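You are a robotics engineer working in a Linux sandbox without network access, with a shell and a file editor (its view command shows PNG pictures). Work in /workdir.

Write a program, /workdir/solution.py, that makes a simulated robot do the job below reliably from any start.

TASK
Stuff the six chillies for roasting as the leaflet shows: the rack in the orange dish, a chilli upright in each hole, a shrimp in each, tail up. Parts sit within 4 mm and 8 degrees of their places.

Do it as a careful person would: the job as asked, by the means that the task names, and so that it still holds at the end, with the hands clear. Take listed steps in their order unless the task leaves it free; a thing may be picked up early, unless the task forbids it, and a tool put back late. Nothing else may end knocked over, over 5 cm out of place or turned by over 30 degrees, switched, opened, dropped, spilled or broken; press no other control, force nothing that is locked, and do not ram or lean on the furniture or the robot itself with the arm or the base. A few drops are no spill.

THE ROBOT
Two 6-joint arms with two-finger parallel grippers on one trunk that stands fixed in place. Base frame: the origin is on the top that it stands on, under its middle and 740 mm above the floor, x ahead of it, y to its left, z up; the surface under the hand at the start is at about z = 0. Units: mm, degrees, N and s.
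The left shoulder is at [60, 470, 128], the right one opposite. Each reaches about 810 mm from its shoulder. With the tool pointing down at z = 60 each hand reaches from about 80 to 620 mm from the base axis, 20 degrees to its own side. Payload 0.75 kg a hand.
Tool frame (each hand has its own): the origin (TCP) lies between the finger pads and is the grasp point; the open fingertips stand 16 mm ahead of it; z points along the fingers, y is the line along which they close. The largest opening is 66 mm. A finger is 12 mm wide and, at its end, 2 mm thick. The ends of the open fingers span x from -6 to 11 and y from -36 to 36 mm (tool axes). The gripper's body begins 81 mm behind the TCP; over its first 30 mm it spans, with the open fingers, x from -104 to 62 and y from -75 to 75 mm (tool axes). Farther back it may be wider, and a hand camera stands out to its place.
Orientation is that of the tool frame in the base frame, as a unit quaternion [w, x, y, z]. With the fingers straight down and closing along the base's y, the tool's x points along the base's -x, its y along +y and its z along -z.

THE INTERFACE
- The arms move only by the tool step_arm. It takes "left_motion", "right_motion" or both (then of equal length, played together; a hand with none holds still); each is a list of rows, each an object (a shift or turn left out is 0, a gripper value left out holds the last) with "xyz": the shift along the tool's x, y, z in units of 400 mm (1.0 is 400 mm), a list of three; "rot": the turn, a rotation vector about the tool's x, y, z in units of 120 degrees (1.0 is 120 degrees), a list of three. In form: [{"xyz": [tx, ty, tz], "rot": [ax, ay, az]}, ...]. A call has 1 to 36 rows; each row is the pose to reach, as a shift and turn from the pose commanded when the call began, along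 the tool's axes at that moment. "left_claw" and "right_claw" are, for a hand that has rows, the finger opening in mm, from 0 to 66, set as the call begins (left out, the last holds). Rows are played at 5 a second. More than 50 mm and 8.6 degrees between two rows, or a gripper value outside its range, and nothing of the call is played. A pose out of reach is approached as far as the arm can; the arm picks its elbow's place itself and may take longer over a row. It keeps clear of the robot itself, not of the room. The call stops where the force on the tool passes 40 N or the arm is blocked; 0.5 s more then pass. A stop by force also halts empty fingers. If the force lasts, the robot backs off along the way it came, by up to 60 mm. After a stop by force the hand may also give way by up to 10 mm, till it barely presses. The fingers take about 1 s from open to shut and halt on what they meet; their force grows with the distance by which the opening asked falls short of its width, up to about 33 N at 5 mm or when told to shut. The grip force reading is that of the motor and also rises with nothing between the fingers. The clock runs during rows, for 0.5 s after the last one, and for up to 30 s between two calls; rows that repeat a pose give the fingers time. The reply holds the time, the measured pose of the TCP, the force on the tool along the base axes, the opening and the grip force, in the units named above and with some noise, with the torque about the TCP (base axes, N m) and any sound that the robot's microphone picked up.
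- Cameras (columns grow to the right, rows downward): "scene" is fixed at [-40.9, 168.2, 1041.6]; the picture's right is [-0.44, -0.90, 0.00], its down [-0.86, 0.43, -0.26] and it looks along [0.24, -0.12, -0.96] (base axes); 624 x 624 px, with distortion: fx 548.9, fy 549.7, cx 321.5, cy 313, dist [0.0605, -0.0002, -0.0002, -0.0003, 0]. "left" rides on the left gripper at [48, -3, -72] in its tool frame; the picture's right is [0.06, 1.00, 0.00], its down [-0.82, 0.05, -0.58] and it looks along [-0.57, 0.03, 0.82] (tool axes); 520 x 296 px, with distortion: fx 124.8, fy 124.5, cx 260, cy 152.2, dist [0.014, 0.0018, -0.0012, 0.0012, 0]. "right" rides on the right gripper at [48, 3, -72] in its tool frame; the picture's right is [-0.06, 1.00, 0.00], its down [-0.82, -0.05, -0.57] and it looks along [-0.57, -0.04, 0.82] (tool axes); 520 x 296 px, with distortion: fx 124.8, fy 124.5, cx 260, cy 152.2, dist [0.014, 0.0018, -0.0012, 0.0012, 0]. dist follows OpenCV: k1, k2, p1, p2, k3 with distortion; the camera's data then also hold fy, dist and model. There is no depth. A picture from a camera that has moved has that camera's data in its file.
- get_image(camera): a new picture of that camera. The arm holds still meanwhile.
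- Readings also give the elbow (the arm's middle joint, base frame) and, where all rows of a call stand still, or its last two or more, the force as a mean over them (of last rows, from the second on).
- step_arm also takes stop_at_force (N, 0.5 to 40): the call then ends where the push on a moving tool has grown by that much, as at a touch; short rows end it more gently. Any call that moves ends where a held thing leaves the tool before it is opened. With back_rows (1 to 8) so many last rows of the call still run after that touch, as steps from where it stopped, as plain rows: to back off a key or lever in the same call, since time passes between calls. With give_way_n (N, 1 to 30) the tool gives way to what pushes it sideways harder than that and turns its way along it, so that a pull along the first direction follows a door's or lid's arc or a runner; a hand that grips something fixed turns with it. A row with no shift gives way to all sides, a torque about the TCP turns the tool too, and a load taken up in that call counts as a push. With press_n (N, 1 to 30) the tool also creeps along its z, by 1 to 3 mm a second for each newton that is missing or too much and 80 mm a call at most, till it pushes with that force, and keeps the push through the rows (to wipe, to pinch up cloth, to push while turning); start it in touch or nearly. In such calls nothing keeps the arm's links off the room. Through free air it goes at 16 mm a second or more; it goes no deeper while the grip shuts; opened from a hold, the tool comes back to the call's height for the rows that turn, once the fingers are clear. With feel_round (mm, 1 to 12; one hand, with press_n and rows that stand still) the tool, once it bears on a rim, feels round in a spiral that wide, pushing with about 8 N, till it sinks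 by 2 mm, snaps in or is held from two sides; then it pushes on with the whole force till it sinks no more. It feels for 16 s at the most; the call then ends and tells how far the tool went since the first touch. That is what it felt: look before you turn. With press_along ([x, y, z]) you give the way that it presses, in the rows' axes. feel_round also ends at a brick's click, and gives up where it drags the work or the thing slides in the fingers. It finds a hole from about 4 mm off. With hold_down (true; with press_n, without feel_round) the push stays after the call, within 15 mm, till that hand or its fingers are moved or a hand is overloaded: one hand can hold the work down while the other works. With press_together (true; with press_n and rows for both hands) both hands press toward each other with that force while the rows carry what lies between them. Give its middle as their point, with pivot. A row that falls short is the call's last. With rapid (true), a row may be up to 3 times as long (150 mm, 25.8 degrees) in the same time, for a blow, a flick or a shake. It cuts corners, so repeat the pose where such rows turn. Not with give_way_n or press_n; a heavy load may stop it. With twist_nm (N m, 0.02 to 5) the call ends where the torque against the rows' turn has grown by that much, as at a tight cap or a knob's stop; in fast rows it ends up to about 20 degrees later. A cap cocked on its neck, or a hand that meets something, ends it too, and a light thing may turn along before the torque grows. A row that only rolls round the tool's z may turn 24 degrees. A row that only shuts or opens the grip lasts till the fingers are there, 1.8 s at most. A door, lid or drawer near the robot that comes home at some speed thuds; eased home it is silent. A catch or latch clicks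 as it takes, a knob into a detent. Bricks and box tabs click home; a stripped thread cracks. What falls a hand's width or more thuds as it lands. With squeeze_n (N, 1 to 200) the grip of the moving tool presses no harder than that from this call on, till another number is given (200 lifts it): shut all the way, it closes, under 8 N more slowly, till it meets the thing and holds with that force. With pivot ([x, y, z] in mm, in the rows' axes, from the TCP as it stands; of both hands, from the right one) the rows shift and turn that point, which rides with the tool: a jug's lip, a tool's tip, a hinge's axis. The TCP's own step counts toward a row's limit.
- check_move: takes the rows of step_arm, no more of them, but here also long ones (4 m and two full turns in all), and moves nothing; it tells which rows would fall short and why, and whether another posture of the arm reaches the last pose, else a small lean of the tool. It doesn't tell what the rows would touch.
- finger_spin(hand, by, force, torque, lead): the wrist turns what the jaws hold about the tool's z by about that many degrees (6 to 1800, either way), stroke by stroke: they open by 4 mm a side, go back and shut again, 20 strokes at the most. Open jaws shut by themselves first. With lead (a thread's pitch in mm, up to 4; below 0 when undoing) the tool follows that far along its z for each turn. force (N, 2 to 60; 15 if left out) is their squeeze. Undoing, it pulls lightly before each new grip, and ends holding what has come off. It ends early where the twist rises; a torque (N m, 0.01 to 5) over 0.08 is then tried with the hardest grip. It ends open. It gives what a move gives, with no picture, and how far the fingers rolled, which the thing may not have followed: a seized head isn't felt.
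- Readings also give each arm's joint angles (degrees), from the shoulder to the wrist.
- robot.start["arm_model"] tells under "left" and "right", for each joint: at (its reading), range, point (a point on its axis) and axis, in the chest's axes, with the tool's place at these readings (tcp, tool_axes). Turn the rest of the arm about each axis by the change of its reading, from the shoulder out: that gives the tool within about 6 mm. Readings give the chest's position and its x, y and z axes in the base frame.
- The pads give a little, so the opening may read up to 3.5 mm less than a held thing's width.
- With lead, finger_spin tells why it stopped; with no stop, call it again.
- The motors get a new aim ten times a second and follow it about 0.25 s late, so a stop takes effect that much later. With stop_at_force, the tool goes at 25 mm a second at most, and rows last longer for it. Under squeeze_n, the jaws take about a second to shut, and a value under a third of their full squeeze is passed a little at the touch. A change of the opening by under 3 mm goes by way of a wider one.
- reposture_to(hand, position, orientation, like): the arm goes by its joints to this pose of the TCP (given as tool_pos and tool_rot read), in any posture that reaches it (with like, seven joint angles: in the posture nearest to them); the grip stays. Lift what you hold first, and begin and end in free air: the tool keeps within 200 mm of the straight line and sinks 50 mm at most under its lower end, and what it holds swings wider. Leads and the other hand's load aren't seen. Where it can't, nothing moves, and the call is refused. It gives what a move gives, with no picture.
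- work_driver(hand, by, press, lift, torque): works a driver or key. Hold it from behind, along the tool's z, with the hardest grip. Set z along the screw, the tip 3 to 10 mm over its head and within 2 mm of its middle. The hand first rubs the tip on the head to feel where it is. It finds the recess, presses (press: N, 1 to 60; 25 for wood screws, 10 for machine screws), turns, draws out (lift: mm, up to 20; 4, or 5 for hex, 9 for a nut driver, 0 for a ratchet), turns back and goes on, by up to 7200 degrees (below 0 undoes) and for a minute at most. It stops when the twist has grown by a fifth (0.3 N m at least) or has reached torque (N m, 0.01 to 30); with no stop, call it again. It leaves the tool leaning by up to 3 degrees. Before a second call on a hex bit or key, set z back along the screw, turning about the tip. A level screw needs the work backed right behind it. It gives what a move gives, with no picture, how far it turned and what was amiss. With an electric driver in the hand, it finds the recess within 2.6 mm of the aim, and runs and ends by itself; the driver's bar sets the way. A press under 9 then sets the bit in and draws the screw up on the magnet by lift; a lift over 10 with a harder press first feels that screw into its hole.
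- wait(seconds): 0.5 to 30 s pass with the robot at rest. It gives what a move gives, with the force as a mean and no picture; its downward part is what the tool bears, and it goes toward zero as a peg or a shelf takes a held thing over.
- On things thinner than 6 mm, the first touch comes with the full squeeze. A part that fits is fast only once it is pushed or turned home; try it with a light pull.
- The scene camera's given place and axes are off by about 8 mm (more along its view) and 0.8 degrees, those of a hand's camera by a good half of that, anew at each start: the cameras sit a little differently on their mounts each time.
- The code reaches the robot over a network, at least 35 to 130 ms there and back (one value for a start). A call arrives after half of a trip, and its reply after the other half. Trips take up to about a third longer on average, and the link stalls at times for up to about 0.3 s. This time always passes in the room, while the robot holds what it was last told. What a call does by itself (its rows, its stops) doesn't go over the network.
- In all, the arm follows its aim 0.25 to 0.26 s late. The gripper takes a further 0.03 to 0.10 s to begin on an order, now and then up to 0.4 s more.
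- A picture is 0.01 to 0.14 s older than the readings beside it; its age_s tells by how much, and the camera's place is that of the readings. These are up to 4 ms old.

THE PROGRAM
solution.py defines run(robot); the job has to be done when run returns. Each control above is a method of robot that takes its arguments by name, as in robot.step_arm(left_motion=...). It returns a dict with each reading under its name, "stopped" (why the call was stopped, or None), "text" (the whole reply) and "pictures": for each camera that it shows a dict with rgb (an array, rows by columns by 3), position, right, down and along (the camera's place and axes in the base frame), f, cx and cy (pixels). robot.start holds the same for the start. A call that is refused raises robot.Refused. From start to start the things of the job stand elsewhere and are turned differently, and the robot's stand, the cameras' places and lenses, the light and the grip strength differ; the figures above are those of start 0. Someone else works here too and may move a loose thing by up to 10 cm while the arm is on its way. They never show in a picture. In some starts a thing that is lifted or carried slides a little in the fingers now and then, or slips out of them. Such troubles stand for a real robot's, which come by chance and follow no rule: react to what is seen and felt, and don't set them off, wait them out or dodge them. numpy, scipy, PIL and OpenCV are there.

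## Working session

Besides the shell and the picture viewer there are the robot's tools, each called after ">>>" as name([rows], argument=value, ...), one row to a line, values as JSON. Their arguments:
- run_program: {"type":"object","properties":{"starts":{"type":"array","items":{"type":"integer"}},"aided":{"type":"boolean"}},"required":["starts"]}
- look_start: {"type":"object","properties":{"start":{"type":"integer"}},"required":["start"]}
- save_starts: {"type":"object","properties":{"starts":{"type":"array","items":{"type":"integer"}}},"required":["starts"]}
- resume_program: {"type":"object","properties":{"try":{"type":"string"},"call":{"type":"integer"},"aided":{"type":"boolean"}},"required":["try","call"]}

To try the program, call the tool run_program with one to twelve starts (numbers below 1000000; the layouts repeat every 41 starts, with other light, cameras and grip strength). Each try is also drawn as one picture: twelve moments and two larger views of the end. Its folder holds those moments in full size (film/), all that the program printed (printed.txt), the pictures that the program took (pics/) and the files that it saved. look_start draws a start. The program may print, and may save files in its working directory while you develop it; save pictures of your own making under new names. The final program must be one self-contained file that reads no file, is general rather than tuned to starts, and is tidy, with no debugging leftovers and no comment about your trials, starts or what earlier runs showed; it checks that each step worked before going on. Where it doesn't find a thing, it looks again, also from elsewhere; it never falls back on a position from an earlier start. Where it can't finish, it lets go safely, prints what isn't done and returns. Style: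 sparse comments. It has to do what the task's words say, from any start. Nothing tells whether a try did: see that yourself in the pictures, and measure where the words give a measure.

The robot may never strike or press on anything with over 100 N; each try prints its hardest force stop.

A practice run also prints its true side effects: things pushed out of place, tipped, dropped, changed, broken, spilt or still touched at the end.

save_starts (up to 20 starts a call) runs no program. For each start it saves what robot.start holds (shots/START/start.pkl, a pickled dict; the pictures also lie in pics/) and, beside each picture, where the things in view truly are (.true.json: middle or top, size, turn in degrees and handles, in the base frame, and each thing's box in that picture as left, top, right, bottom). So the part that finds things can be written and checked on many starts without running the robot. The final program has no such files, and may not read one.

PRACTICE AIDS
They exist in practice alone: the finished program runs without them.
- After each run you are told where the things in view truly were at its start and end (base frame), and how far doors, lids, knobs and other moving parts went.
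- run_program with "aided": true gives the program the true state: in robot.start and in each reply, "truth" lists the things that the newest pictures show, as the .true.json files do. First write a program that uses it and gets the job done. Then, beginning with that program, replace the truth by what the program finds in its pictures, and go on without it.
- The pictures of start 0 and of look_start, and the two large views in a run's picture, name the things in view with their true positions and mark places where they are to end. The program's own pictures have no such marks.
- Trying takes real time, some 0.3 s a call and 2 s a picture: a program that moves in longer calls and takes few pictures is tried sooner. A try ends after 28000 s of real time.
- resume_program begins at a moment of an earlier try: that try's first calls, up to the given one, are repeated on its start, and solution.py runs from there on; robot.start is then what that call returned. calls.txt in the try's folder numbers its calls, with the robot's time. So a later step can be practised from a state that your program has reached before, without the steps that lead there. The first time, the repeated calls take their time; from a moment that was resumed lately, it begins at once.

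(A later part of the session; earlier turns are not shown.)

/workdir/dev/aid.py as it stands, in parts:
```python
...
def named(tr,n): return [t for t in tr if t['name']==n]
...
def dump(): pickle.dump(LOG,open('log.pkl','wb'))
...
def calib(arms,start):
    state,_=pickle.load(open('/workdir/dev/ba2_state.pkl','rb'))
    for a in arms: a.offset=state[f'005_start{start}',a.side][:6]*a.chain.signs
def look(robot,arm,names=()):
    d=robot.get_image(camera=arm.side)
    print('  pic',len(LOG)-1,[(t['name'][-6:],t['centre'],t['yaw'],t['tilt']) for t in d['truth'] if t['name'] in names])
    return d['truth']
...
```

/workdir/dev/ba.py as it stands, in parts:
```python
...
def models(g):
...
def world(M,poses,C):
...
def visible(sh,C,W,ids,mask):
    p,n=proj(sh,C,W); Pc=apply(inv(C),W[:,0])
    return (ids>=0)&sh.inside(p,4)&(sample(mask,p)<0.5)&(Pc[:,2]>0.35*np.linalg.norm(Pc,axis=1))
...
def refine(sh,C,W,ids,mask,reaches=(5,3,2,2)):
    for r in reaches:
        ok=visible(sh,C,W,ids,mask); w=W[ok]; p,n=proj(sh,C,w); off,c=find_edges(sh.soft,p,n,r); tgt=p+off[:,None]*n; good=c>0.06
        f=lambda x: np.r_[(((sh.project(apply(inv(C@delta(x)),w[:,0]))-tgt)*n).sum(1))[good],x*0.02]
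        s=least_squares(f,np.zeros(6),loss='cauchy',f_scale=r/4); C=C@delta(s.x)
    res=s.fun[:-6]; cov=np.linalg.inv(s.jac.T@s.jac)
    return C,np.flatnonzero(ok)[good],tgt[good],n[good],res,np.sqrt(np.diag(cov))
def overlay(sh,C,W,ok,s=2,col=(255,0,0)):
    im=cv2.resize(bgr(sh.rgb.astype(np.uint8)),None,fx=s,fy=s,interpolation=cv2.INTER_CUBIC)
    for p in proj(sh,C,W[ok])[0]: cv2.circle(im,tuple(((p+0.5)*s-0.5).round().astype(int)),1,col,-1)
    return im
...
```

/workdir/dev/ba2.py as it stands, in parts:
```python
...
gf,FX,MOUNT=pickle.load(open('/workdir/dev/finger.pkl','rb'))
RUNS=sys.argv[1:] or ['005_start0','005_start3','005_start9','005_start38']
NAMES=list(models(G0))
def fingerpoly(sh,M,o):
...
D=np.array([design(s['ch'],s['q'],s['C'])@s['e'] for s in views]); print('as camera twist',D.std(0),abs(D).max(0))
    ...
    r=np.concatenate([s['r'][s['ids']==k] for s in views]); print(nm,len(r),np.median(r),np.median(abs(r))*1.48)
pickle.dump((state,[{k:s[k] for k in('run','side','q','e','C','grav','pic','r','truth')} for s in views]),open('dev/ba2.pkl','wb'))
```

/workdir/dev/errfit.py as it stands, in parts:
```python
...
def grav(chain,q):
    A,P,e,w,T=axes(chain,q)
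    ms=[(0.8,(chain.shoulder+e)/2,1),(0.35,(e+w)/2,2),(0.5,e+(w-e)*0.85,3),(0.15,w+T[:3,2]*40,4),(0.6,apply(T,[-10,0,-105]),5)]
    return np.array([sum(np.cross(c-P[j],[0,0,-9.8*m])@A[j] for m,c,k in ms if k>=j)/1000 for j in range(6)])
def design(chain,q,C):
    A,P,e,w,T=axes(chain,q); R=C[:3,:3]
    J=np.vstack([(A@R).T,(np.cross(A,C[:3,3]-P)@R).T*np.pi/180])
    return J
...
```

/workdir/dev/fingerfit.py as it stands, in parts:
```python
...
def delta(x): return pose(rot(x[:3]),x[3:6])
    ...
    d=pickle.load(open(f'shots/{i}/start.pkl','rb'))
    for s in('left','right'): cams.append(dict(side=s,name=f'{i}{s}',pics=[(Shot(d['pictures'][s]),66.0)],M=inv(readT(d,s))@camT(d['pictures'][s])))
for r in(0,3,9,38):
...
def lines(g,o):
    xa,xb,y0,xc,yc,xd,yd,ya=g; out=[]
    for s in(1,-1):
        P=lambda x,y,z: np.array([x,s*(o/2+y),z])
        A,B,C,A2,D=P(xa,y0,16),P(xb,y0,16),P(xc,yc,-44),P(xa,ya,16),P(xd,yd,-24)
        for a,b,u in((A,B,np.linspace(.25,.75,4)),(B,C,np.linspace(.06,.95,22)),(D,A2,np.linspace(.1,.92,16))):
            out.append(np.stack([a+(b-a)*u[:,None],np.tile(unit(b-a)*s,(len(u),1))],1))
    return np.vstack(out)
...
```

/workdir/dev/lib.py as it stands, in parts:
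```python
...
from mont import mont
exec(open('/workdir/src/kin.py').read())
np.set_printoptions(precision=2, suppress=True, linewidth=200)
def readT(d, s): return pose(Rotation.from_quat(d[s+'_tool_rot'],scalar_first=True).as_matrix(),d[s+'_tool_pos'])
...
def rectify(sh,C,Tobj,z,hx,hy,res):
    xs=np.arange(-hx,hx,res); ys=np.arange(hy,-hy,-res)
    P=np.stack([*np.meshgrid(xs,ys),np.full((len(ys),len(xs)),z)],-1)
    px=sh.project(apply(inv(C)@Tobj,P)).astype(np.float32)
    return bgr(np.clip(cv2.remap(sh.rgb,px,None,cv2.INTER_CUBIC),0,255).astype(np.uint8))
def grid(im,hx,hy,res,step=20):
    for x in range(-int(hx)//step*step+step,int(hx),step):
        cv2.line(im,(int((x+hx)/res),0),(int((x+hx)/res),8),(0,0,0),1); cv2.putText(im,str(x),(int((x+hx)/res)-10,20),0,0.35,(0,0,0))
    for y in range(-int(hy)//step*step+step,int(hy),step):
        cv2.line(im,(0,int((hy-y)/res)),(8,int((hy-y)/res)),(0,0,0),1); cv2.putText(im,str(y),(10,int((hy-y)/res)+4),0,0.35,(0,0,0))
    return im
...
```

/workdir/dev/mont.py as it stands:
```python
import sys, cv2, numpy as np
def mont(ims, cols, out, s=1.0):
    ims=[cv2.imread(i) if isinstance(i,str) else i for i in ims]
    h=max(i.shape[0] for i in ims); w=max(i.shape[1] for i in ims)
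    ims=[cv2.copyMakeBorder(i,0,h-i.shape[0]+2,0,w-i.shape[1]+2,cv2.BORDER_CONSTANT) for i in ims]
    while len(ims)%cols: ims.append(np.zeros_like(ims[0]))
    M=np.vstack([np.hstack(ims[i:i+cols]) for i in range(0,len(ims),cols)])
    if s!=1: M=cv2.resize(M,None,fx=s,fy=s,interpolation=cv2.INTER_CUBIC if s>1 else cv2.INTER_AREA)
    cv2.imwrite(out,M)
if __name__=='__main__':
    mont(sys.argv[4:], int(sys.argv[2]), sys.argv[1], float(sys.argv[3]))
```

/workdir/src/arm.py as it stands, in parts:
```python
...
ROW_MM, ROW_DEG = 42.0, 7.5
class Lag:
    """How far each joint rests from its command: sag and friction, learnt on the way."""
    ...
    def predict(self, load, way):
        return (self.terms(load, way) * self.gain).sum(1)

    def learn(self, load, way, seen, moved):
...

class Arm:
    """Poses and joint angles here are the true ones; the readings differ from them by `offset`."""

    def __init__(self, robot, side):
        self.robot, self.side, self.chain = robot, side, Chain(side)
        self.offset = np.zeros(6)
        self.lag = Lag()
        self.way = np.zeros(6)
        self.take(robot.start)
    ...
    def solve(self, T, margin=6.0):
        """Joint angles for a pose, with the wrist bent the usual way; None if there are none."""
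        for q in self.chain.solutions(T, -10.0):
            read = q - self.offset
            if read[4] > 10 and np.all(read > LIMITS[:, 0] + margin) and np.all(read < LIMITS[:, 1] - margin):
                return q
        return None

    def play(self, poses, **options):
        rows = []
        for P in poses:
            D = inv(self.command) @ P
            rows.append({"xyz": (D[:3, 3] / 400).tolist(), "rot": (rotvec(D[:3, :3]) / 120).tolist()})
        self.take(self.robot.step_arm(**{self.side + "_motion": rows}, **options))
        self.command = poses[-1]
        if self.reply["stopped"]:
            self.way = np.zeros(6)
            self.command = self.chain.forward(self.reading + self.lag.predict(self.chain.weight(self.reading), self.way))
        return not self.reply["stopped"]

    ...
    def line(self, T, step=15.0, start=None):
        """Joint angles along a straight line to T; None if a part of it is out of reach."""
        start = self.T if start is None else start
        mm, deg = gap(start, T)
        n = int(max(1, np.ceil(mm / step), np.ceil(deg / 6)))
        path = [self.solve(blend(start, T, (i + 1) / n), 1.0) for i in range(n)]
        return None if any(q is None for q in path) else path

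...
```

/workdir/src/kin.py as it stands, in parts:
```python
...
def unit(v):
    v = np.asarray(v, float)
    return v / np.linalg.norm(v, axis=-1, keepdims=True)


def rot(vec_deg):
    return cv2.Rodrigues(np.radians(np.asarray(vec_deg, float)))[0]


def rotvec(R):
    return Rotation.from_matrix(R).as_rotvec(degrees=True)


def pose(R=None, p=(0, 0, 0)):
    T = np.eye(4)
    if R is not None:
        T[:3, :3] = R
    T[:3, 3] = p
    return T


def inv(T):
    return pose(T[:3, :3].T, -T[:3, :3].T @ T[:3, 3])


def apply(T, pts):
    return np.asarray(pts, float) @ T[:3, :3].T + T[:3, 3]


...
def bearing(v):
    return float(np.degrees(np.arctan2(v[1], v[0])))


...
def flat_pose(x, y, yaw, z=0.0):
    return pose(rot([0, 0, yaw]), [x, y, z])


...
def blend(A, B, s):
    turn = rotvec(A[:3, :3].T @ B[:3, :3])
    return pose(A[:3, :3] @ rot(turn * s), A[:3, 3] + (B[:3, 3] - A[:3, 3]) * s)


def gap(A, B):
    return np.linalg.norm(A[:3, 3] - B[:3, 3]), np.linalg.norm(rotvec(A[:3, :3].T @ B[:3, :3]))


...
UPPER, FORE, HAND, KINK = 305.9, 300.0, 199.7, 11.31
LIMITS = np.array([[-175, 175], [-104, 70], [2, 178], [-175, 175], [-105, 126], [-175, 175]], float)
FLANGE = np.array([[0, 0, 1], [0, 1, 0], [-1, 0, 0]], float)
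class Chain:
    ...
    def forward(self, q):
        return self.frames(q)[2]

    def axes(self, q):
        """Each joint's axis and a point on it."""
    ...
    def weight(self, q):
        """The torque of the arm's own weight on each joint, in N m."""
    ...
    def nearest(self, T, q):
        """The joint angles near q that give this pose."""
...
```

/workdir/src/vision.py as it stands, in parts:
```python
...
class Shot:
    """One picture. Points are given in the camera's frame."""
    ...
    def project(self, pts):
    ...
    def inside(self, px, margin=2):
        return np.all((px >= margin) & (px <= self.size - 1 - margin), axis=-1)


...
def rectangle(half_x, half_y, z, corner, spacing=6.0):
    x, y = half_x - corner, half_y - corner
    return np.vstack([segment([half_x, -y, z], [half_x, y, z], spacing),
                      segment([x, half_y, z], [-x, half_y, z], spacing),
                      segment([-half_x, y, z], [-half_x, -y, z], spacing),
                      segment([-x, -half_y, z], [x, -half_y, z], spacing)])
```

View /workdir/runs/007_start0/film.png

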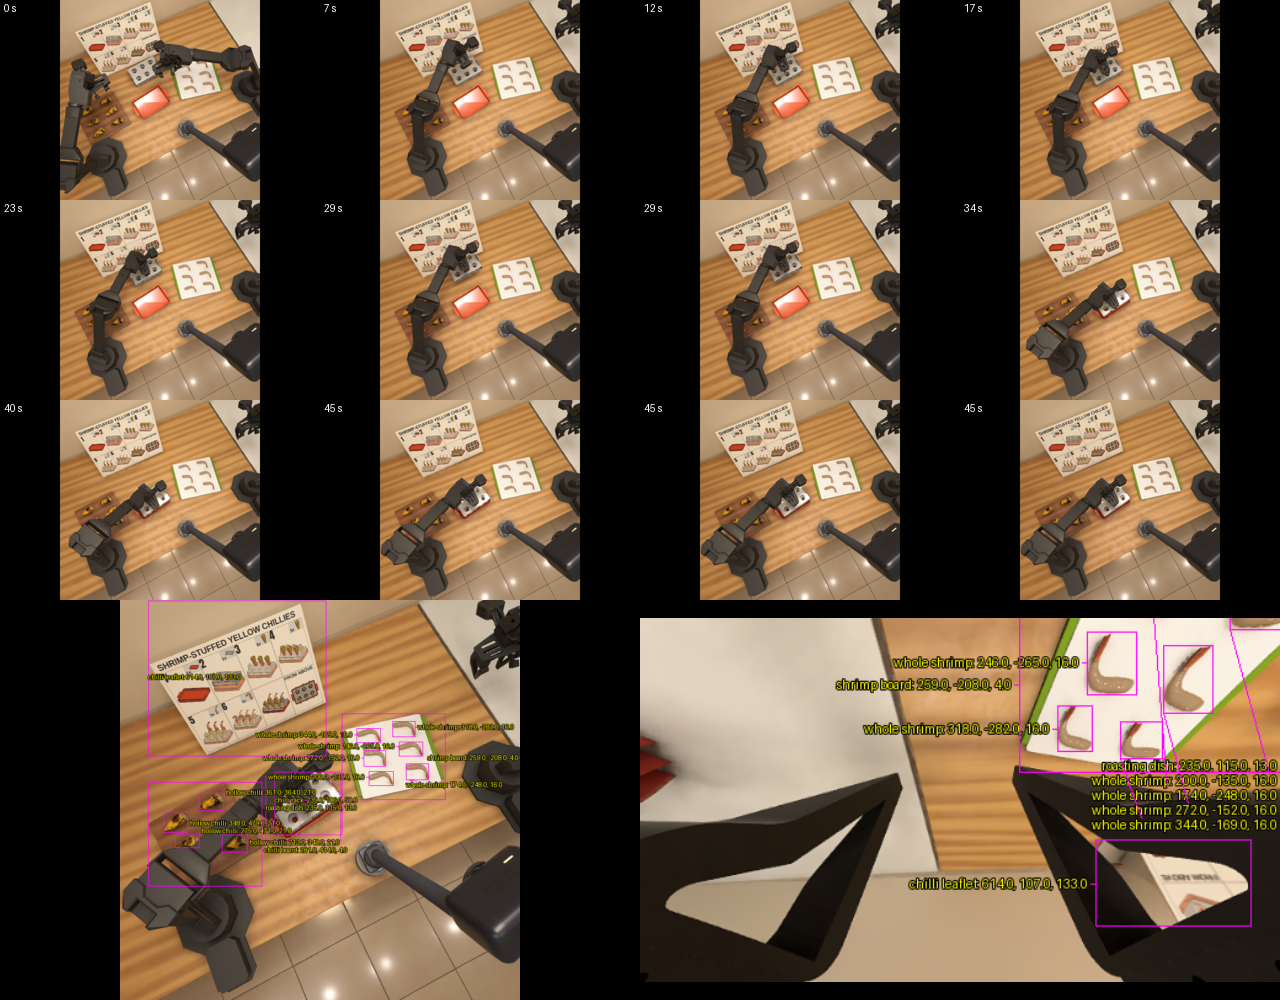

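```bash
cd /workdir && cat > dev/t.py <<'EOF'
exec(open('/workdir/dev/ba2.py').read().split("NG=13")[0])
state,_=pickle.load(open('dev/ba2_state.pkl','rb'))
LOG=pickle.load(open('runs/007_start0/log.pkl','rb')); ims=[]; ch=Chain('left'); x=state['005_start0','left']
M=models(state['g'][:13]); poses={nm:flat_pose(*state['005_start0',nm]) for nm in NAMES}
for i,(n,k,d) in enumerate(LOG):
    if n=='step_arm': last=d
    if n=='get_image' and k['camera']=='left':
        sh=Shot(d['pictures']['left']); q=ch.nearest(readT(last,'left'),np.delete(last['left_joint angles'],2))
        C=ch.forward(q+x[:6]*ch.signs)@MOUNT['left']@delta(x[6:]); W,ids=world(M,poses,C)
        im=overlay(sh,C,W,visible(sh,C,W,ids,np.zeros((296,520),np.float32)),1); cv2.putText(im,str(i),(5,15),0,.5,(0,0,255)); ims.append(im)
mont(ims[:12],3,'v/a.png')
EOF
python3 dev/t.py
```

```text
(no output)
```

View /workdir/v/a.png

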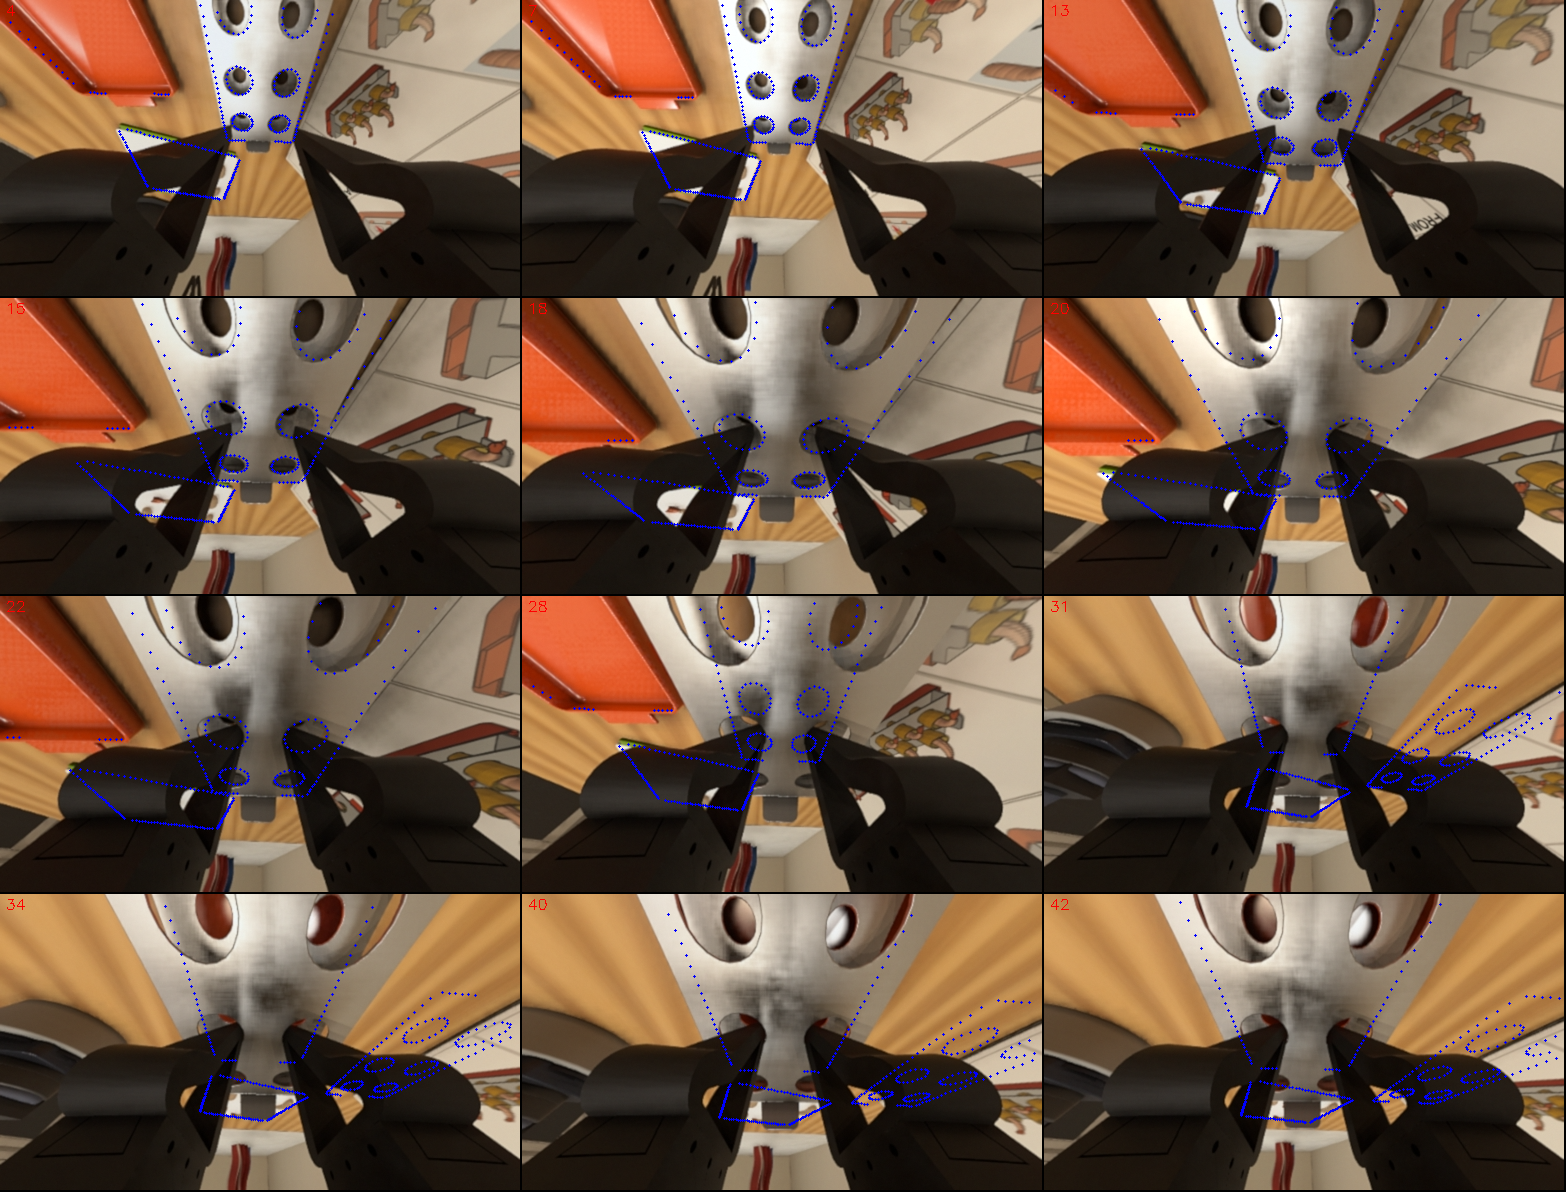

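```bash
cd /workdir && cat > dev/t.py <<'EOF'
exec(open('/workdir/dev/ba2.py').read().split("NG=13")[0])
state,_=pickle.load(open('dev/ba2_state.pkl','rb'))
LOG=pickle.load(open('runs/007_start0/log.pkl','rb')); ims=[]; ch=Chain('left'); x=state['005_start0','left']
M=models(state['g'][:13]); poses={nm:flat_pose(*state['005_start0',nm]) for nm in NAMES}
print(state['g'][13:], [state['005_start0',nm] for nm in NAMES])
Mt=MOUNT['left']@delta(x[6:]); held=None
for i,(n,k,d) in enumerate(LOG):
    if n=='step_arm': last=d
    if n=='get_image' and k['camera']=='left':
        sh=Shot(d['pictures']['left']); q=ch.nearest(readT(last,'left'),np.delete(last['left_joint angles'],2))
        T=ch.forward(q+x[:6]*ch.signs); C=T@Mt; mask=fingerpoly(sh,Mt,last['left_opening'])
        if i<19 or i==45:
            W,ids=world(M,poses,C)
            if i==45: ids[ids<=1]=-1; continue
            C2,idx,tgt,nn,res,sd=refine(sh,C,W,ids,mask,(6,4,3,2,2)); T2=C2@inv(Mt)
            e=ch.nearest(T2,q)-q-x[:6]*ch.signs
            print(i,'tcp err',T2[:3,3]-T[:3,3],'rot',rotvec(T2[:3,:3]@T[:3,:3].T),'joints',e,(abs(res)<.7).sum(),len(res), 'G',grav(ch,q)[1:5])
        elif i<43:
            if held is None: held=inv(C)@poses['chilli rack']
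            W=M['chilli rack']; ids=np.zeros(len(W),int)
            C2,idx,tgt,nn,res,sd=refine(sh,inv(held),W,ids,mask,(8,6,4,3,2,2)); held=inv(C2); Rk=C@held
            t=named(d['truth'],'chilli rack')[0]
            print(i,'rack by model',apply(Rk,[0,0,35]),rotvec(Rk[:3,:3]),'truth',t['centre'],t['yaw'],t['tilt'],'in tool',apply(Mt@held,[0,0,42]),(abs(res)<.7).sum(),len(res))
EOF
python3 dev/t.py
```

```text
[ 0.06 -0.12 -0.23 -0.13  0.23  0.5   0.89 -0.63  0.    0.    0.    0.    0.    0.  ] [array([432.65,  65.82, -84.83]), array([235.54, 115.9 , -82.07]), array([ 258.29, -208.18, -103.36]), array([282.  , 414.37, -83.98])]
4 tcp err [ 2.1   1.29 -0.33] rot [-0.13 -0.47  0.16] joints [-0.16 -0.29  0.6  -0.23 -0.73 -0.1 ] 194 209 G [8.59 4.07 0.15 0.11]
7 tcp err [ 1.95  1.45 -0.1 ] rot [-0.15 -0.58  0.16] joints [-0.14 -0.44  0.81 -0.3  -0.89 -0.08] 201 216 G [8.52 4.07 0.15 0.11]
13 tcp err [ 2.02  1.69 -0.24] rot [-0.37 -0.51  0.09] joints [-0.24 -0.46  0.91 -0.05 -1.05 -0.27] 160 183 G [8.54 4.05 0.15 0.1 ]
15 tcp err [ 2.02  1.12 -0.7 ] rot [-0.09 -0.86  0.32] joints [-0.02 -0.37  0.81 -0.57 -1.16  0.29] 132 156 G [8.56 4.   0.15 0.1 ]
18 tcp err [ 2.53  1.29 -0.98] rot [-0.35 -0.29  0.17] joints [-0.3  -0.09  0.4   0.1  -0.74 -0.25] 111 136 G [8.6  3.95 0.14 0.1 ]
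20 rack by model [433.48  63.15  35.89] [  0.5    0.48 -84.61] truth [436.0, 64.0, 35.0] -85.0 0 in tool [2.22 0.52 3.74] 60 74
22 rack by model [430.19  67.61  39.7 ] [  0.55   1.16 -84.93] truth [433.0, 68.0, 39.0] -85.0 1 in tool [2.44 0.37 3.62] 59 73
28 rack by model [433.31  64.23  89.69] [  0.73  -0.13 -84.69] truth [436.0, 65.0, 89.0] -85.0 0 in tool [2.23 0.35 3.51] 57 75
31 rack by model [235.44 111.57  88.88] [  0.16  -0.27 -81.68] truth [237.0, 108.0, 89.0] -82.0 1 in tool [2.05 0.36 3.87] 58 77
34 rack by model [236.21 112.41  68.96] [  0.3   -0.56 -81.82] truth [238.0, 109.0, 69.0] -82.0 1 in tool [2.08 0.42 3.83] 60 77
40 rack by model [237.09 110.06  49.98] [ -4.53  -5.27 -81.73] truth [238.0, 106.0, 50.0] -82.0 7 in tool [2.16 0.49 3.25] 62 78
42 rack by model [238.52 107.25  49.6 ] [ -4.47  -5.17 -81.7 ] truth [240.0, 104.0, 50.0] -82.0 7 in tool [2.12 0.51 2.7 ] 62 78
```

```bash
cd /workdir && cat > dev/t.py <<'EOF'
exec(open('/workdir/dev/ba2.py').read().split("NG=13")[0])
state,V=pickle.load(open('dev/ba2.pkl','rb'))
im=np.full((8*130,6*260,3),255,np.uint8); r=0
for run in RUNS:
  for side in('left','right'):
    S=[s for s in V if s['run']==run and s['side']==side]; 
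    for j in range(6):
        x0,y0=j*260,r*130; cv2.rectangle(im,(x0,y0),(x0+259,y0+129),(0,0,0)); cv2.line(im,(x0,y0+65),(x0+259,y0+65),(200,200,200)); cv2.line(im,(x0+130,y0),(x0+130,y0+129),(200,200,200))
        for a,s in zip(S,S[1:]):
            g=s['grav'][j]/[1,10,5,1,1,.15][j] if j else s['q'][0]/90; e=s['e'][j]+np.r_[0,state['g'][13:18]][j]*s['grav'][j]-(np.r_[0,state['g'][13:18]][j]*np.mean([t['grav'][j] for t in S])); d=(s['q'][j]-a['q'][j])*Chain(side).signs[j]
            cv2.circle(im,(int(x0+130+g*120),int(y0+65-e*60)),3,(0,0,255) if d>0 else (255,0,0),-1)
    cv2.putText(im,run[4:]+side+str(len(S)),(3,y0+12),0,.4,(0,0,0)); r+=1
cv2.imwrite('v/a.png',im)
EOF
python3 dev/t.py
```

```text
(no output)
```

View /workdir/v/a.png

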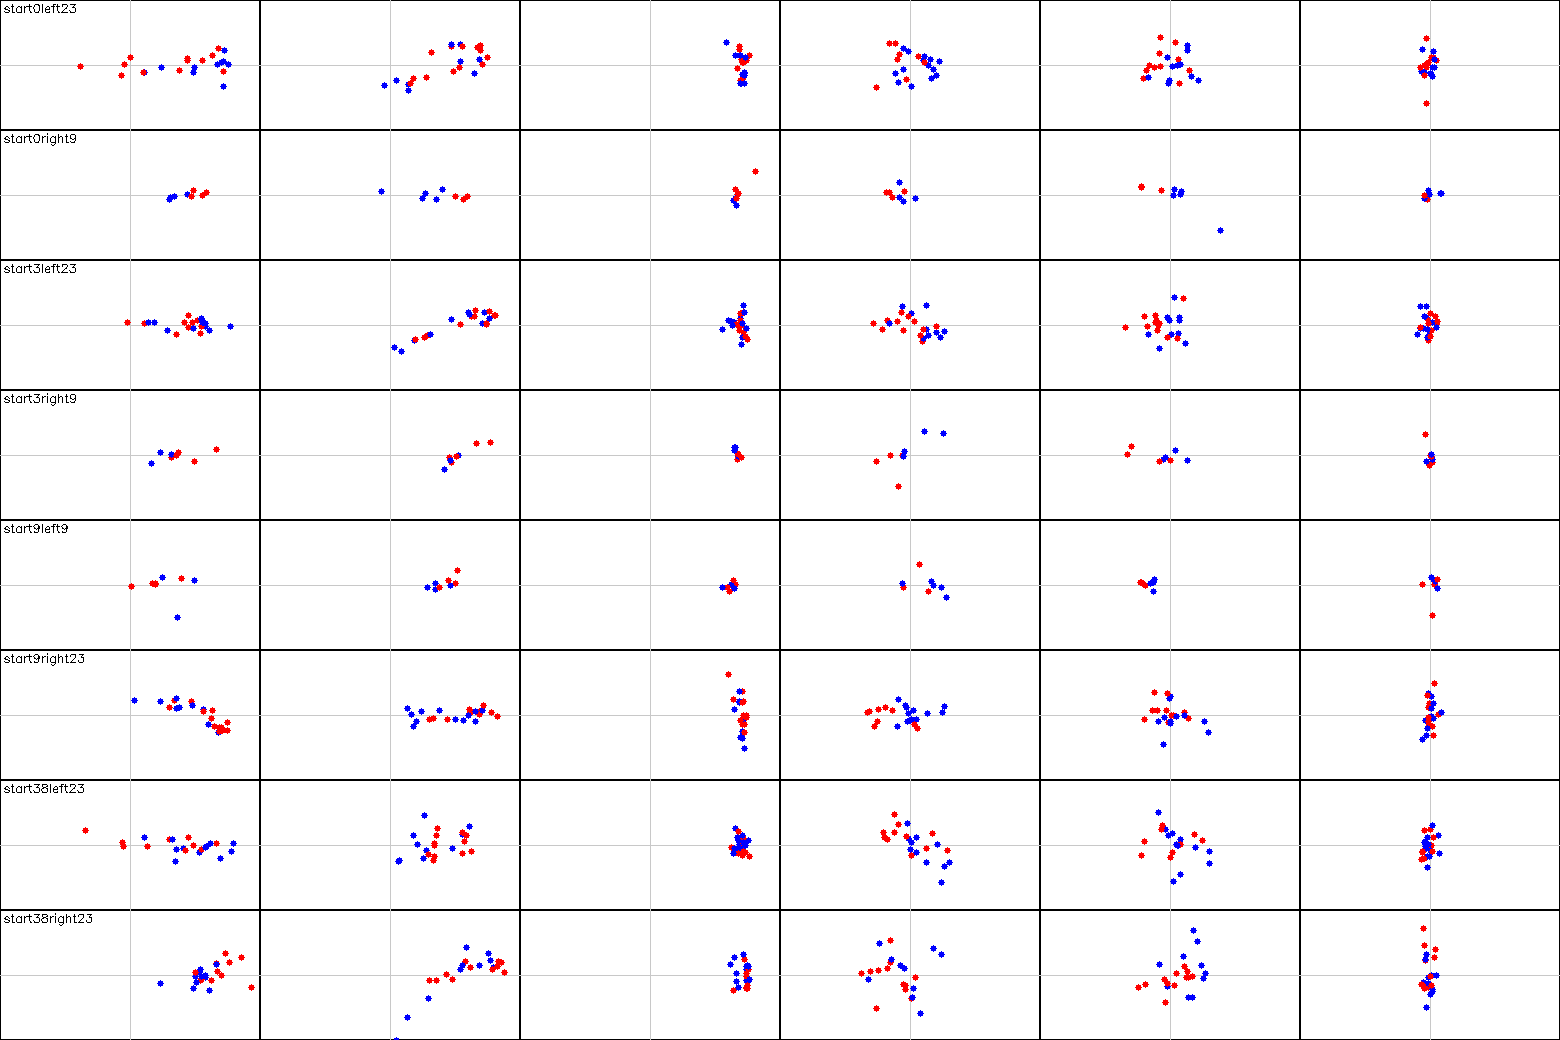

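```bash
cd /workdir && cat > dev/errmodel.py <<'EOF'
exec(open('/workdir/dev/ba2.py').read().split("NG=13")[0])
from scipy.optimize import minimize
state,V=pickle.load(open('dev/ba2.pkl','rb')); M=models(state['g'][:13]); G={}
for s in V:
    sh=Shot(s['pic']); x=state[s['run'],s['side']]; Mt=MOUNT[s['side']]@delta(x[6:]); mask=fingerpoly(sh,Mt,66); ch=Chain(s['side'])
    poses={nm:flat_pose(*state[s['run'],nm]) for nm in NAMES}; C=s['C']; W,ids=world(M,poses,C); ids[np.linalg.norm(W[:,0]-C[:3,3],axis=1)>480]=-1
    C2,idx,tgt,nn,res,sd=refine(sh,C,W,ids,mask,(2,2))
    if (abs(res)<.7).sum()<90 or (abs(res)<.7).mean()<.7: continue
    Pc=apply(inv(C2),W[idx,0]); a=np.c_[nn*sh.focal/Pc[:,2:],-(nn*sh.focal*Pc[:,:2]).sum(1)/Pc[:,2]**2]; J=np.c_[np.cross(a,Pc)*np.pi/180,-a][abs(res)<.7]
    C0=ch.forward(s['q']+x[:6]*ch.signs)@Mt; D=inv(C0)@C2
    A,P,e,w,T=axes(ch,s['q']+x[:6]*ch.signs); R=C0[:3,:3]; Jq=design(ch,s['q']+x[:6]*ch.signs,C0)
    def tr(v): return np.r_[0,0,0,v@R]
    def ro(v,p): return np.r_[v@R,np.cross(v,C0[:3,3]-p)@R*np.pi/180]
    qa=s['q']*ch.signs; g=s['grav']
    F=dict(off=Jq,mrot=np.eye(6)[:,:3],mtr=np.eye(6)[:,3:],gain=Jq*np.radians(qa),ecc=np.c_[Jq*np.sin(np.radians(qa)),Jq*np.cos(np.radians(qa))],ecc2=np.c_[Jq*np.sin(np.radians(2*qa)),Jq*np.cos(np.radians(2*qa))],
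       sagbig=(Jq*g)[:,1:3],sagsmall=(Jq*g)[:,3:5],lash=(Jq*np.tanh(g/.05))[:,3:],
       length=np.array([tr(unit(e-ch.shoulder)),tr(unit(w-e)),tr(T[:3,2])]).T,basepos=np.array([tr(v) for v in np.eye(3)]).T,basetilt=np.array([ro(v,ch.shoulder-[0,0,128]) for v in np.eye(3)[:2]]).T,
       twist=np.array([ro(np.cross(A[0],A[1]),P[1]),ro(unit(e-ch.shoulder),e),ro(np.cross(A[2],A[3]),e),ro(np.cross(A[3],A[4]),w),ro(np.cross(A[4],A[5]),w)]).T)
    G.setdefault((s['run'],s['side']),[]).append(dict(y=np.r_[rotvec(D[:3,:3]),D[:3,3]],S=np.linalg.inv(J.T@J),F=F,Jq=Jq))
keys=list(F); pickle.dump(G,open('dev/errG.pkl','wb'))
from scipy.linalg import block_diag
data=[]
for k,v in G.items():
    y=np.concatenate([s['y'] for s in v]); K={n:(lambda X:X@X.T)(np.vstack([s['F'][n] for s in v])) for n in keys}
    K['meas']=block_diag(*[s['S'] for s in v]); K['white']=block_diag(*[s['Jq']@s['Jq'].T for s in v]); data.append((y,K))
print([len(y)//6 for y,K in data])
def fit(names):
    def nll(x):
        t=0
        for y,K in data:
            S=9*K['off']+.09*K['mrot']+K['mtr']*.5+sum(np.exp(2*a)*K[n] for a,n in zip(x,names)); L=np.linalg.cholesky(S); z=np.linalg.solve(L,y); t+=.5*z@z+np.log(np.diag(L)).sum()
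        return t
    r=minimize(nll,np.full(len(names),-1.),method='L-BFGS-B',bounds=[(-6,2)]*len(names)); print(round(r.fun,1),dict(zip(names,np.exp(r.x).round(2).tolist())))
fit(['meas','white'])
for n in keys[3:]: fit(['meas','white',n])
fit(['meas','white']+keys[3:])
EOF
python3 dev/errmodel.py
```

```text
[18, 4, 14, 4, 6, 16, 18, 19]
80.3 {'meas': 2.01, 'white': 0.07}
38.8 {'meas': 2.06, 'white': 0.04, 'gain': 0.19}
35.6 {'meas': 2.05, 'white': 0.04, 'ecc': 0.19}
26.3 {'meas': 2.02, 'white': 0.04, 'ecc2': 0.12}
54.8 {'meas': 2.01, 'white': 0.06, 'sagbig': 0.06}
75.8 {'meas': 2.0, 'white': 0.07, 'sagsmall': 0.33}
77.1 {'meas': 1.99, 'white': 0.07, 'lash': 0.05}
8.8 {'meas': 1.68, 'white': 0.06, 'length': 1.59}
-94.1 {'meas': 1.76, 'white': 0.02, 'basepos': 2.64}
-42.3 {'meas': 1.33, 'white': 0.07, 'basetilt': 0.7}
61.7 {'meas': 1.9, 'white': 0.06, 'twist': 0.26}
-257.5 {'meas': 1.16, 'white': 0.01, 'gain': 0.0, 'ecc': 0.0, 'ecc2': 0.03, 'sagbig': 0.09, 'sagsmall': 0.3, 'lash': 0.02, 'length': 0.02, 'basepos': 2.47, 'basetilt': 0.36, 'twist': 0.08}
```

```bash
cd /workdir && cat > dev/t.py <<'EOF'
exec(open('/workdir/dev/lib.py').read())
from scipy.linalg import block_diag
G=pickle.load(open('dev/errG.pkl','rb')); state,_=pickle.load(open('dev/ba2_state.pkl','rb'))
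sd=dict(off=3,mrot=.3,mtr=.7,sagbig=.12,sagsmall=.4,basepos=2.5,basetilt=.4)
for k,v in G.items():
    y=np.concatenate([s['y'] for s in v]); X=np.hstack([np.vstack([s['F'][n] for s in v])*sd[n] for n in sd]); S=block_diag(*[1.5*s['S']+.02**2*s['Jq']@s['Jq'].T for s in v]); Si=np.linalg.inv(S)
    P=np.linalg.inv(X.T@Si@X+np.eye(X.shape[1])); x=P@X.T@Si@y; i=0; print(k,len(v),'res',np.std((y-X@x).reshape(-1,6),0))
    for n in sd:
        m=v[0]['F'][n].shape[1]; val=x[i:i+m]*sd[n]+(state[k][:6] if n=='off' else 0)
        print(f'    {n:9s}',val,'+-',np.sqrt(np.diag(P))[i:i+m]*sd[n]); i+=m
EOF
python3 dev/t.py
```

```text
('005_start0', 'left') 18 res [0.13 0.08 0.14 0.6  0.63 0.43]
    off       [-1.36 -0.41  0.26  3.94 -1.74 -3.43] +- [0.04 0.14 0.32 0.03 0.07 0.29]
    mrot      [-0.02 -0.02  0.07] +- [0.04 0.16 0.23]
    mtr       [-0.41  0.06  0.62] +- [0.27 0.28 0.4 ]
    sagbig    [ 0.01 -0.04] +- [0.01 0.09]
    sagsmall  [-0.68 -0.54] +- [0.15 0.15]
    basepos   [-4.59 -2.57  0.65] +- [0.25 0.22 0.73]
    basetilt  [0.43 0.19] +- [0.07 0.06]
('005_start0', 'right') 4 res [0.09 0.23 0.21 1.23 0.28 0.29]
    off       [-0.44  0.3  -0.88  0.69  2.24 -1.09] +- [0.3  0.58 0.41 0.17 0.26 0.43]
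    mrot      [ 0.01 -0.01 -0.06] +- [0.12 0.17 0.25]
    mtr       [ 0.36 -0.17 -0.03] +- [0.5  0.59 0.56]
    sagbig    [ 0.02 -0.03] +- [0.05 0.1 ]
    sagsmall  [-0.05  0.11] +- [0.37 0.24]
    basepos   [ 2.47  0.73 -0.74] +- [1.63 1.66 1.43]
    basetilt  [-0.05  0.06] +- [0.3  0.26]
('005_start3', 'left') 14 res [0.14 0.09 0.08 0.39 0.56 0.29]
    off       [-0.05  0.07 -0.4   0.43 -0.66  2.5 ] +- [0.07 0.35 0.38 0.05 0.06 0.29]
    mrot      [-0.01 -0.03 -0.01] +- [0.04 0.16 0.23]
    mtr       [-0.08 -0.17  0.43] +- [0.25 0.24 0.35]
    sagbig    [ 0.01 -0.02] +- [0.02 0.09]
    sagsmall  [-0.31 -0.22] +- [0.17 0.18]
    basepos   [-4.41 -1.16 -0.14] +- [0.63 0.72 0.8 ]
    basetilt  [-0.13  0.25] +- [0.18 0.15]
('005_start3', 'right') 4 res [0.05 0.05 0.01 0.23 0.22 0.31]
    off       [ 0.57 -0.35  0.27 -1.37 -1.17  3.29] +- [0.26 0.81 0.66 0.16 0.29 0.41]
    mrot      [ 0.01 -0.09 -0.05] +- [0.12 0.18 0.25]
    mtr       [-0.07  0.29 -0.03] +- [0.5  0.55 0.62]
    sagbig    [-0.   -0.02] +- [0.09 0.11]
    sagsmall  [ 0.11 -0.04] +- [0.32 0.36]
    basepos   [-2.75 -0.14  0.86] +- [1.92 1.72 1.62]
    basetilt  [-0.48 -0.04] +- [0.23 0.31]
('005_start9', 'left') 6 res [0.2  0.25 0.19 1.47 1.05 0.44]
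    off       [ 0.69 -1.94  1.01 -2.35 -0.62 -0.14] +- [0.23 0.52 0.42 0.16 0.23 0.38]
    mrot      [-0.06 -0.02  0.12] +- [0.12 0.21 0.27]
    mtr       [-0.64 -0.23  0.41] +- [0.53 0.52 0.62]
    sagbig    [0.21 0.02] +- [0.06 0.1 ]
    sagsmall  [-0.31 -0.2 ] +- [0.31 0.29]
    basepos   [ 2.06  0.56 -0.96] +- [1.16 1.16 1.13]
    basetilt  [ 0.03 -0.08] +- [0.18 0.22]
('005_start9', 'right') 16 res [0.12 0.09 0.07 0.42 0.59 0.22]
    off       [ 1.5  -0.44 -0.02 -4.92  0.11 -5.51] +- [0.05 0.29 0.33 0.04 0.07 0.29]
    mrot      [-0.11 -0.07  0.07] +- [0.04 0.16 0.23]
    mtr       [-0.66 -0.26  0.2 ] +- [0.25 0.27 0.37]
    sagbig    [ 0.01 -0.04] +- [0.01 0.09]
    sagsmall  [-0.13  0.01] +- [0.15 0.17]
    basepos   [-1.3   3.85  0.94] +- [0.42 0.33 0.74]
    basetilt  [-0.38  0.56] +- [0.13 0.1 ]
('005_start38', 'left') 18 res [0.2  0.35 0.05 2.13 0.93 0.58]
    off       [ 0.03  0.16  0.8  -0.11 -1.4  -0.33] +- [0.04 0.12 0.24 0.03 0.06 0.28]
    mrot      [-0.05 -0.12 -0.14] +- [0.04 0.16 0.23]
    mtr       [ 0.29 -0.48  0.44] +- [0.29 0.28 0.34]
    sagbig    [ 0.03 -0.04] +- [0.01 0.06]
    sagsmall  [-0.44 -0.29] +- [0.13 0.15]
    basepos   [0.3  0.59 0.12] +- [0.26 0.21 0.64]
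    basetilt  [ 0.04 -0.69] +- [0.05 0.05]
('005_start38', 'right') 19 res [0.26 0.29 0.21 1.67 1.35 0.67]
    off       [-2.16 -0.25  0.96  6.69 -1.38  0.03] +- [0.04 0.3  0.3  0.05 0.06 0.28]
    mrot      [ 0.1  -0.01  0.22] +- [0.05 0.16 0.23]
    mtr       [-1.15 -0.82  0.18] +- [0.31 0.32 0.37]
    sagbig    [-0.02 -0.18] +- [0.01 0.07]
    sagsmall  [-0.31  0.19] +- [0.15 0.14]
    basepos   [-4.51 -4.62  1.93] +- [0.5  0.42 0.65]
    basetilt  [0.23 0.16] +- [0.17 0.12]
```

```bash
cd /workdir && python3 - <<'EOF'
s=open('src/arm.py').read()
a=s.index('class Arm:')
s=s[:a]+'''MOUNTS = {"left": pose(rot([-28.08, -26.41, 83.61]), [47.38, -2.91, -70.77]),
          "right": pose(rot([-26.85, -28.52, 90.22]), [47.38, 2.89, -71.71])}

# What the readings don't know: joint zeros, the foot's place and tilt, flex, the camera's seat.
ZEROS, FOOT, TILT, FLEX, SEAT = slice(0, 6), slice(6, 9), slice(9, 11), slice(11, 15), slice(15, 21)
ERROR_SPREAD = np.array([1.5, 1, 1, 4, 1.5, 3.5, 3, 3, 1.2, 0.4, 0.4, 0.04, 0.06, 0.35, 0.35, 0.3, 0.3, 0.3, 3, 3, 6])


def twist(x):
    return pose(rot(x[:3]), x[3:6])


def turn_columns(C, ways, points):
    """The camera's motion, in its own axes, per degree of turn about these lines."""
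    return np.vstack([(ways @ C[:3, :3]).T, np.radians(np.cross(ways, C[:3, 3] - points) @ C[:3, :3]).T])


def shift_columns(C):
    return np.vstack([np.zeros((3, 3)), C[:3, :3].T])


class Arm:
    """Joint angles are the motors' readings; poses are true ones, as far as `error` is known."""

    def __init__(self, robot, side):
        self.robot, self.side, self.chain = robot, side, Chain(side)
        self.error = np.zeros(21)
        self.lag = Lag()
        self.take(robot.start)
        self.forget_command()
        self.held = None

    def take(self, reply):
        side = self.side
        self.reply = reply
        read = pose(Rotation.from_quat(np.roll(reply[side + "_tool_rot"], -1)).as_matrix(), reply[side + "_tool_pos"])
        self.q = self.chain.nearest(read, np.delete(reply[side + "_joint angles"], 2))
        self.opening = reply[side + "_opening"]

    def forget_command(self):
        self.way = np.zeros(6)
        self.command = self.chain.forward(self.q + self.lag.predict(self.chain.weight(self.q), self.way))

    def foot(self, error):
        R, ground = rot(np.r_[error[TILT], 0]), self.chain.shoulder * [1, 1, 0]
        return pose(R, ground + error[FOOT] - R @ ground)

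    def bent(self, q, error):
        return q + error[ZEROS] + np.r_[0, error[FLEX], 0] * self.chain.weight(q)

    def tool(self, q, error=None):
        error = self.error if error is None else error
        return self.foot(error) @ self.chain.forward(self.bent(q, error))

    @property
    def T(self):
        return self.tool(self.q)

    @property
    def mount(self):
        return MOUNTS[self.side] @ twist(self.error[SEAT])

    def camera(self, q, error):
        """The camera's pose, and how it moves with each entry of `error`."""
        C = self.tool(q, error) @ MOUNTS[self.side] @ twist(error[SEAT])
        F = self.foot(error)
        ways, points = self.chain.axes(self.bent(q, error))
        joints = turn_columns(C, ways @ F[:3, :3].T, apply(F, points))
        tilt = turn_columns(C, np.eye(3)[:2], self.chain.shoulder * [1, 1, 0])
        return C, np.hstack([joints, shift_columns(C), tilt, (joints * self.chain.weight(q))[:, 1:5], np.eye(6)])

    def solve(self, T, margin=6.0):
        """Readings that give this pose, with the wrist bent the usual way; None if there are none."""
        q = self.chain.solve(inv(self.foot(self.error)) @ T)
        if q is None:
            return None
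        q = 2 * q - self.bent(q, self.error)
        return q if np.all(q > LIMITS[:, 0] + margin) and np.all(q < LIMITS[:, 1] - margin) else None

    def play(self, poses, **options):
        rows = []
        for P in poses:
            D = inv(self.command) @ P
            rows.append({"xyz": (D[:3, 3] / 400).tolist(), "rot": (rotvec(D[:3, :3]) / 120).tolist()})
        self.take(self.robot.step_arm(**{self.side + "_motion": rows}, **options))
        self.command = poses[-1]
        if self.reply["stopped"]:
            self.forget_command()
        return not self.reply["stopped"]

    def follow(self, path, free=True, rest=1, **options):
        """Go through these joint angles, leading each joint by its lag. False if the arm was stopped."""
        begin, last, way = self.q, self.q, self.way
        before, poses = self.chain.nearest(self.command, self.q), []
        for q in path:
            going = np.abs(q - last) > 0.06
            way, last = np.where(going, np.sign(q - last), way), np.where(going, q, last)
            aim = q + self.lag.predict(self.chain.weight(q), way)
            if len(path) == 1:
                aim = np.where(going, aim, before)
            poses += self.rows_between(before, aim, poses[-1] if poses else self.command)
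            before = aim
        poses += poses[-1:] * rest
        for i in range(0, len(poses), 36):
            if not self.play(poses[i:i + 36], **options):
                return False
        self.way = way
        if free:
            self.lag.learn(self.chain.weight(self.q), way, before - self.q, (self.q - begin) * way > 0.1)
        return True

    def rows_between(self, a, b, start):
        n = max(1, int(np.ceil(np.abs(b - a).max() / 9)))
        while True:
            poses = [self.chain.forward(a + (b - a) * (i + 1) / n) for i in range(n)]
            worst = np.max([np.divide(gap(A, B), (ROW_MM, ROW_DEG)) for A, B in zip([start] + poses, poses)])
            if worst <= 1:
                return poses
            n = max(n + 1, int(n * worst))

    def line(self, T, step=15.0, start=None):
        """Joint angles along a straight line to T; None if a part of it is out of reach."""
        start = self.T if start is None else start
        mm, deg = gap(start, T)
        n = int(max(1, np.ceil(mm / step), np.ceil(deg / 6)))
        path = [self.solve(blend(start, T, (i + 1) / n), 1.0) for i in range(n)]
        return None if any(q is None for q in path) else path

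    def settle(self, T, within=1.0, tries=4):
        goal = self.solve(T, 1.0)
        for _ in range(tries):
            mm, deg = gap(self.T, T)
            if goal is None or (mm < within and deg < within) or not self.follow([goal]):
                break
        return gap(self.T, T)[0]

    def grip(self, opening, squeeze=None, rows=4):
        options = {} if squeeze is None else {"squeeze_n": squeeze}
        self.play([self.command] * rows, **{self.side + "_claw": opening}, **options)
        return self.opening
'''
open('src/arm.py','w').write(s)
s=open('src/kin.py').read()
s=s.replace('''LIMITS = np.array([[-175, 175], [-104, 70], [2, 178], [-175, 175], [-105, 126], [-175, 175]], float)''','''LIMITS = np.array([[-175, 175], [-104, 70], [2, 178], [-175, 175], [-105, 126], [-175, 175]], float)''')
s+='''
    def solve(self, T):
        w = T[:3, 3] - T[:3, 2] * HAND - self.shoulder
        d = np.linalg.norm(w)
        if not 120 < d < UPPER + FORE - 8:
            return None
        bend = np.degrees(np.arccos((d * d - UPPER ** 2 - FORE ** 2) / (2 * UPPER * FORE)))
        inner = np.degrees(np.arccos((d * d + UPPER ** 2 - FORE ** 2) / (2 * d * UPPER)))
        a = [bearing(w), np.degrees(np.arccos(w[2] / d)) - inner - KINK, bend + KINK]
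        M = (rot([0, 0, a[0]]) @ rot([0, a[1] + a[2] - 90, 0])).T @ T[:3, :3] @ FLANGE.T
        wrist = np.degrees([np.arctan2(M[1, 0], -M[2, 0]), np.arccos(np.clip(M[0, 0], -1, 1)), np.arctan2(M[0, 1], M[0, 2])])
        return np.r_[a, wrist] * self.signs if wrist[1] > 8 else None
'''
open('src/kin.py','w').write(s)
EOF
python3 - <<'EOF'
import pickle
d=pickle.load(open('/workdir/shots/0/start.pkl','rb'))
print([ (j['range']) for j in d['arm_model']['left']['joints']] if 'joints' in d['arm_model']['left'] else d['arm_model']['left'])
print(pickle.load(open('/workdir/dev/finger.pkl','rb'))[0])
s,_=pickle.load(open('/workdir/dev/ba2_state.pkl','rb')); print(s['g'].round(2))
EOF
cat > dev/t.py <<'EOF'
exec(open('/workdir/dev/ba2.py').read().split("NG=13")[0])
state,V=pickle.load(open('dev/ba2.pkl','rb'))
ims=[]
for nm,z,hx,hy in(('shrimp board',8,150,135),('chilli board',8,150,135)):
    c=[]
    for s in V:
        T=flat_pose(*state[s['run'],nm]); sh=Shot(s['pic']); p=sh.project(apply(inv(s['C'])@T,[[x,y,8] for x in(-125,0,125) for y in(-120,0,120)]))
        c.append((sh.inside(p)&(p[:,1]<135)).sum()*100-np.linalg.norm(s['C'][:2,3]-T[:2,3])*.5)
    for k in np.argsort(c)[::-1][[0,2,5]]:
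        s=V[k]; ims.append(grid(rectify(Shot(s['pic']),s['C'],flat_pose(*state[s['run'],nm]),z,hx,hy,0.6),hx,hy,.6))
mont(ims,3,'v/a.png')
EOF
python3 dev/t.py
```

```text
{'at': [29.45, -12.43, 0.0, 93.53, -0.02, 99.71, 29.28], 'range': [[-175.0, 175.0], [-104.0, 70.0], [0.0, 0.0], [2.0, 178.0], [-175.0, 175.0], [-105.0, 126.0], [-175.0, 175.0]], 'point': [[60.0, 470.0, -48.0], [60.0, 470.0, 0.0], [60.0, 470.0, 0.0], [54.4, 473.1, 305.8], [226.5, 376.0, 336.8], [312.5, 327.4, 352.2], [311.2, 328.2, 247.5]], 'axis': [[0.0, 0.0, -1.0], [0.4917, 0.8708, 0.0], [0.0, 0.0, 0.0], [0.4917, 0.8708, 0.0], [-0.8603, 0.4858, -0.1547], [0.4916, 0.8708, 0.0004], [0.0122, -0.0073, 0.9999]], 'slides': [False, False, False, False, False, False, False], 'tcp': [310.2, 328.9, 152.5], 'tool_axes': [[-0.9999, 0.0021, 0.0114], [0.0022, 1.0, 0.0073], [-0.0114, 0.0073, -0.9999]]}
[  9.49389364  -0.67746972  -0.03069456 -22.79104086   6.11183935
  17.42867501  17.76354513   0.08126643]
[ 9.2980e+01  5.8120e+01  4.2110e+01  5.6990e+01  5.8060e+01  1.5350e+01
  9.5750e+01  6.3900e+01  2.6430e+01  1.2497e+02  1.2015e+02  1.2508e+02
  1.2005e+02  6.0000e-02 -1.2000e-01 -2.3000e-01 -1.3000e-01  2.3000e-01
  5.0000e-01  8.9000e-01 -6.3000e-01  0.0000e+00  0.0000e+00  0.0000e+00
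  0.0000e+00  0.0000e+00  0.0000e+00]
```

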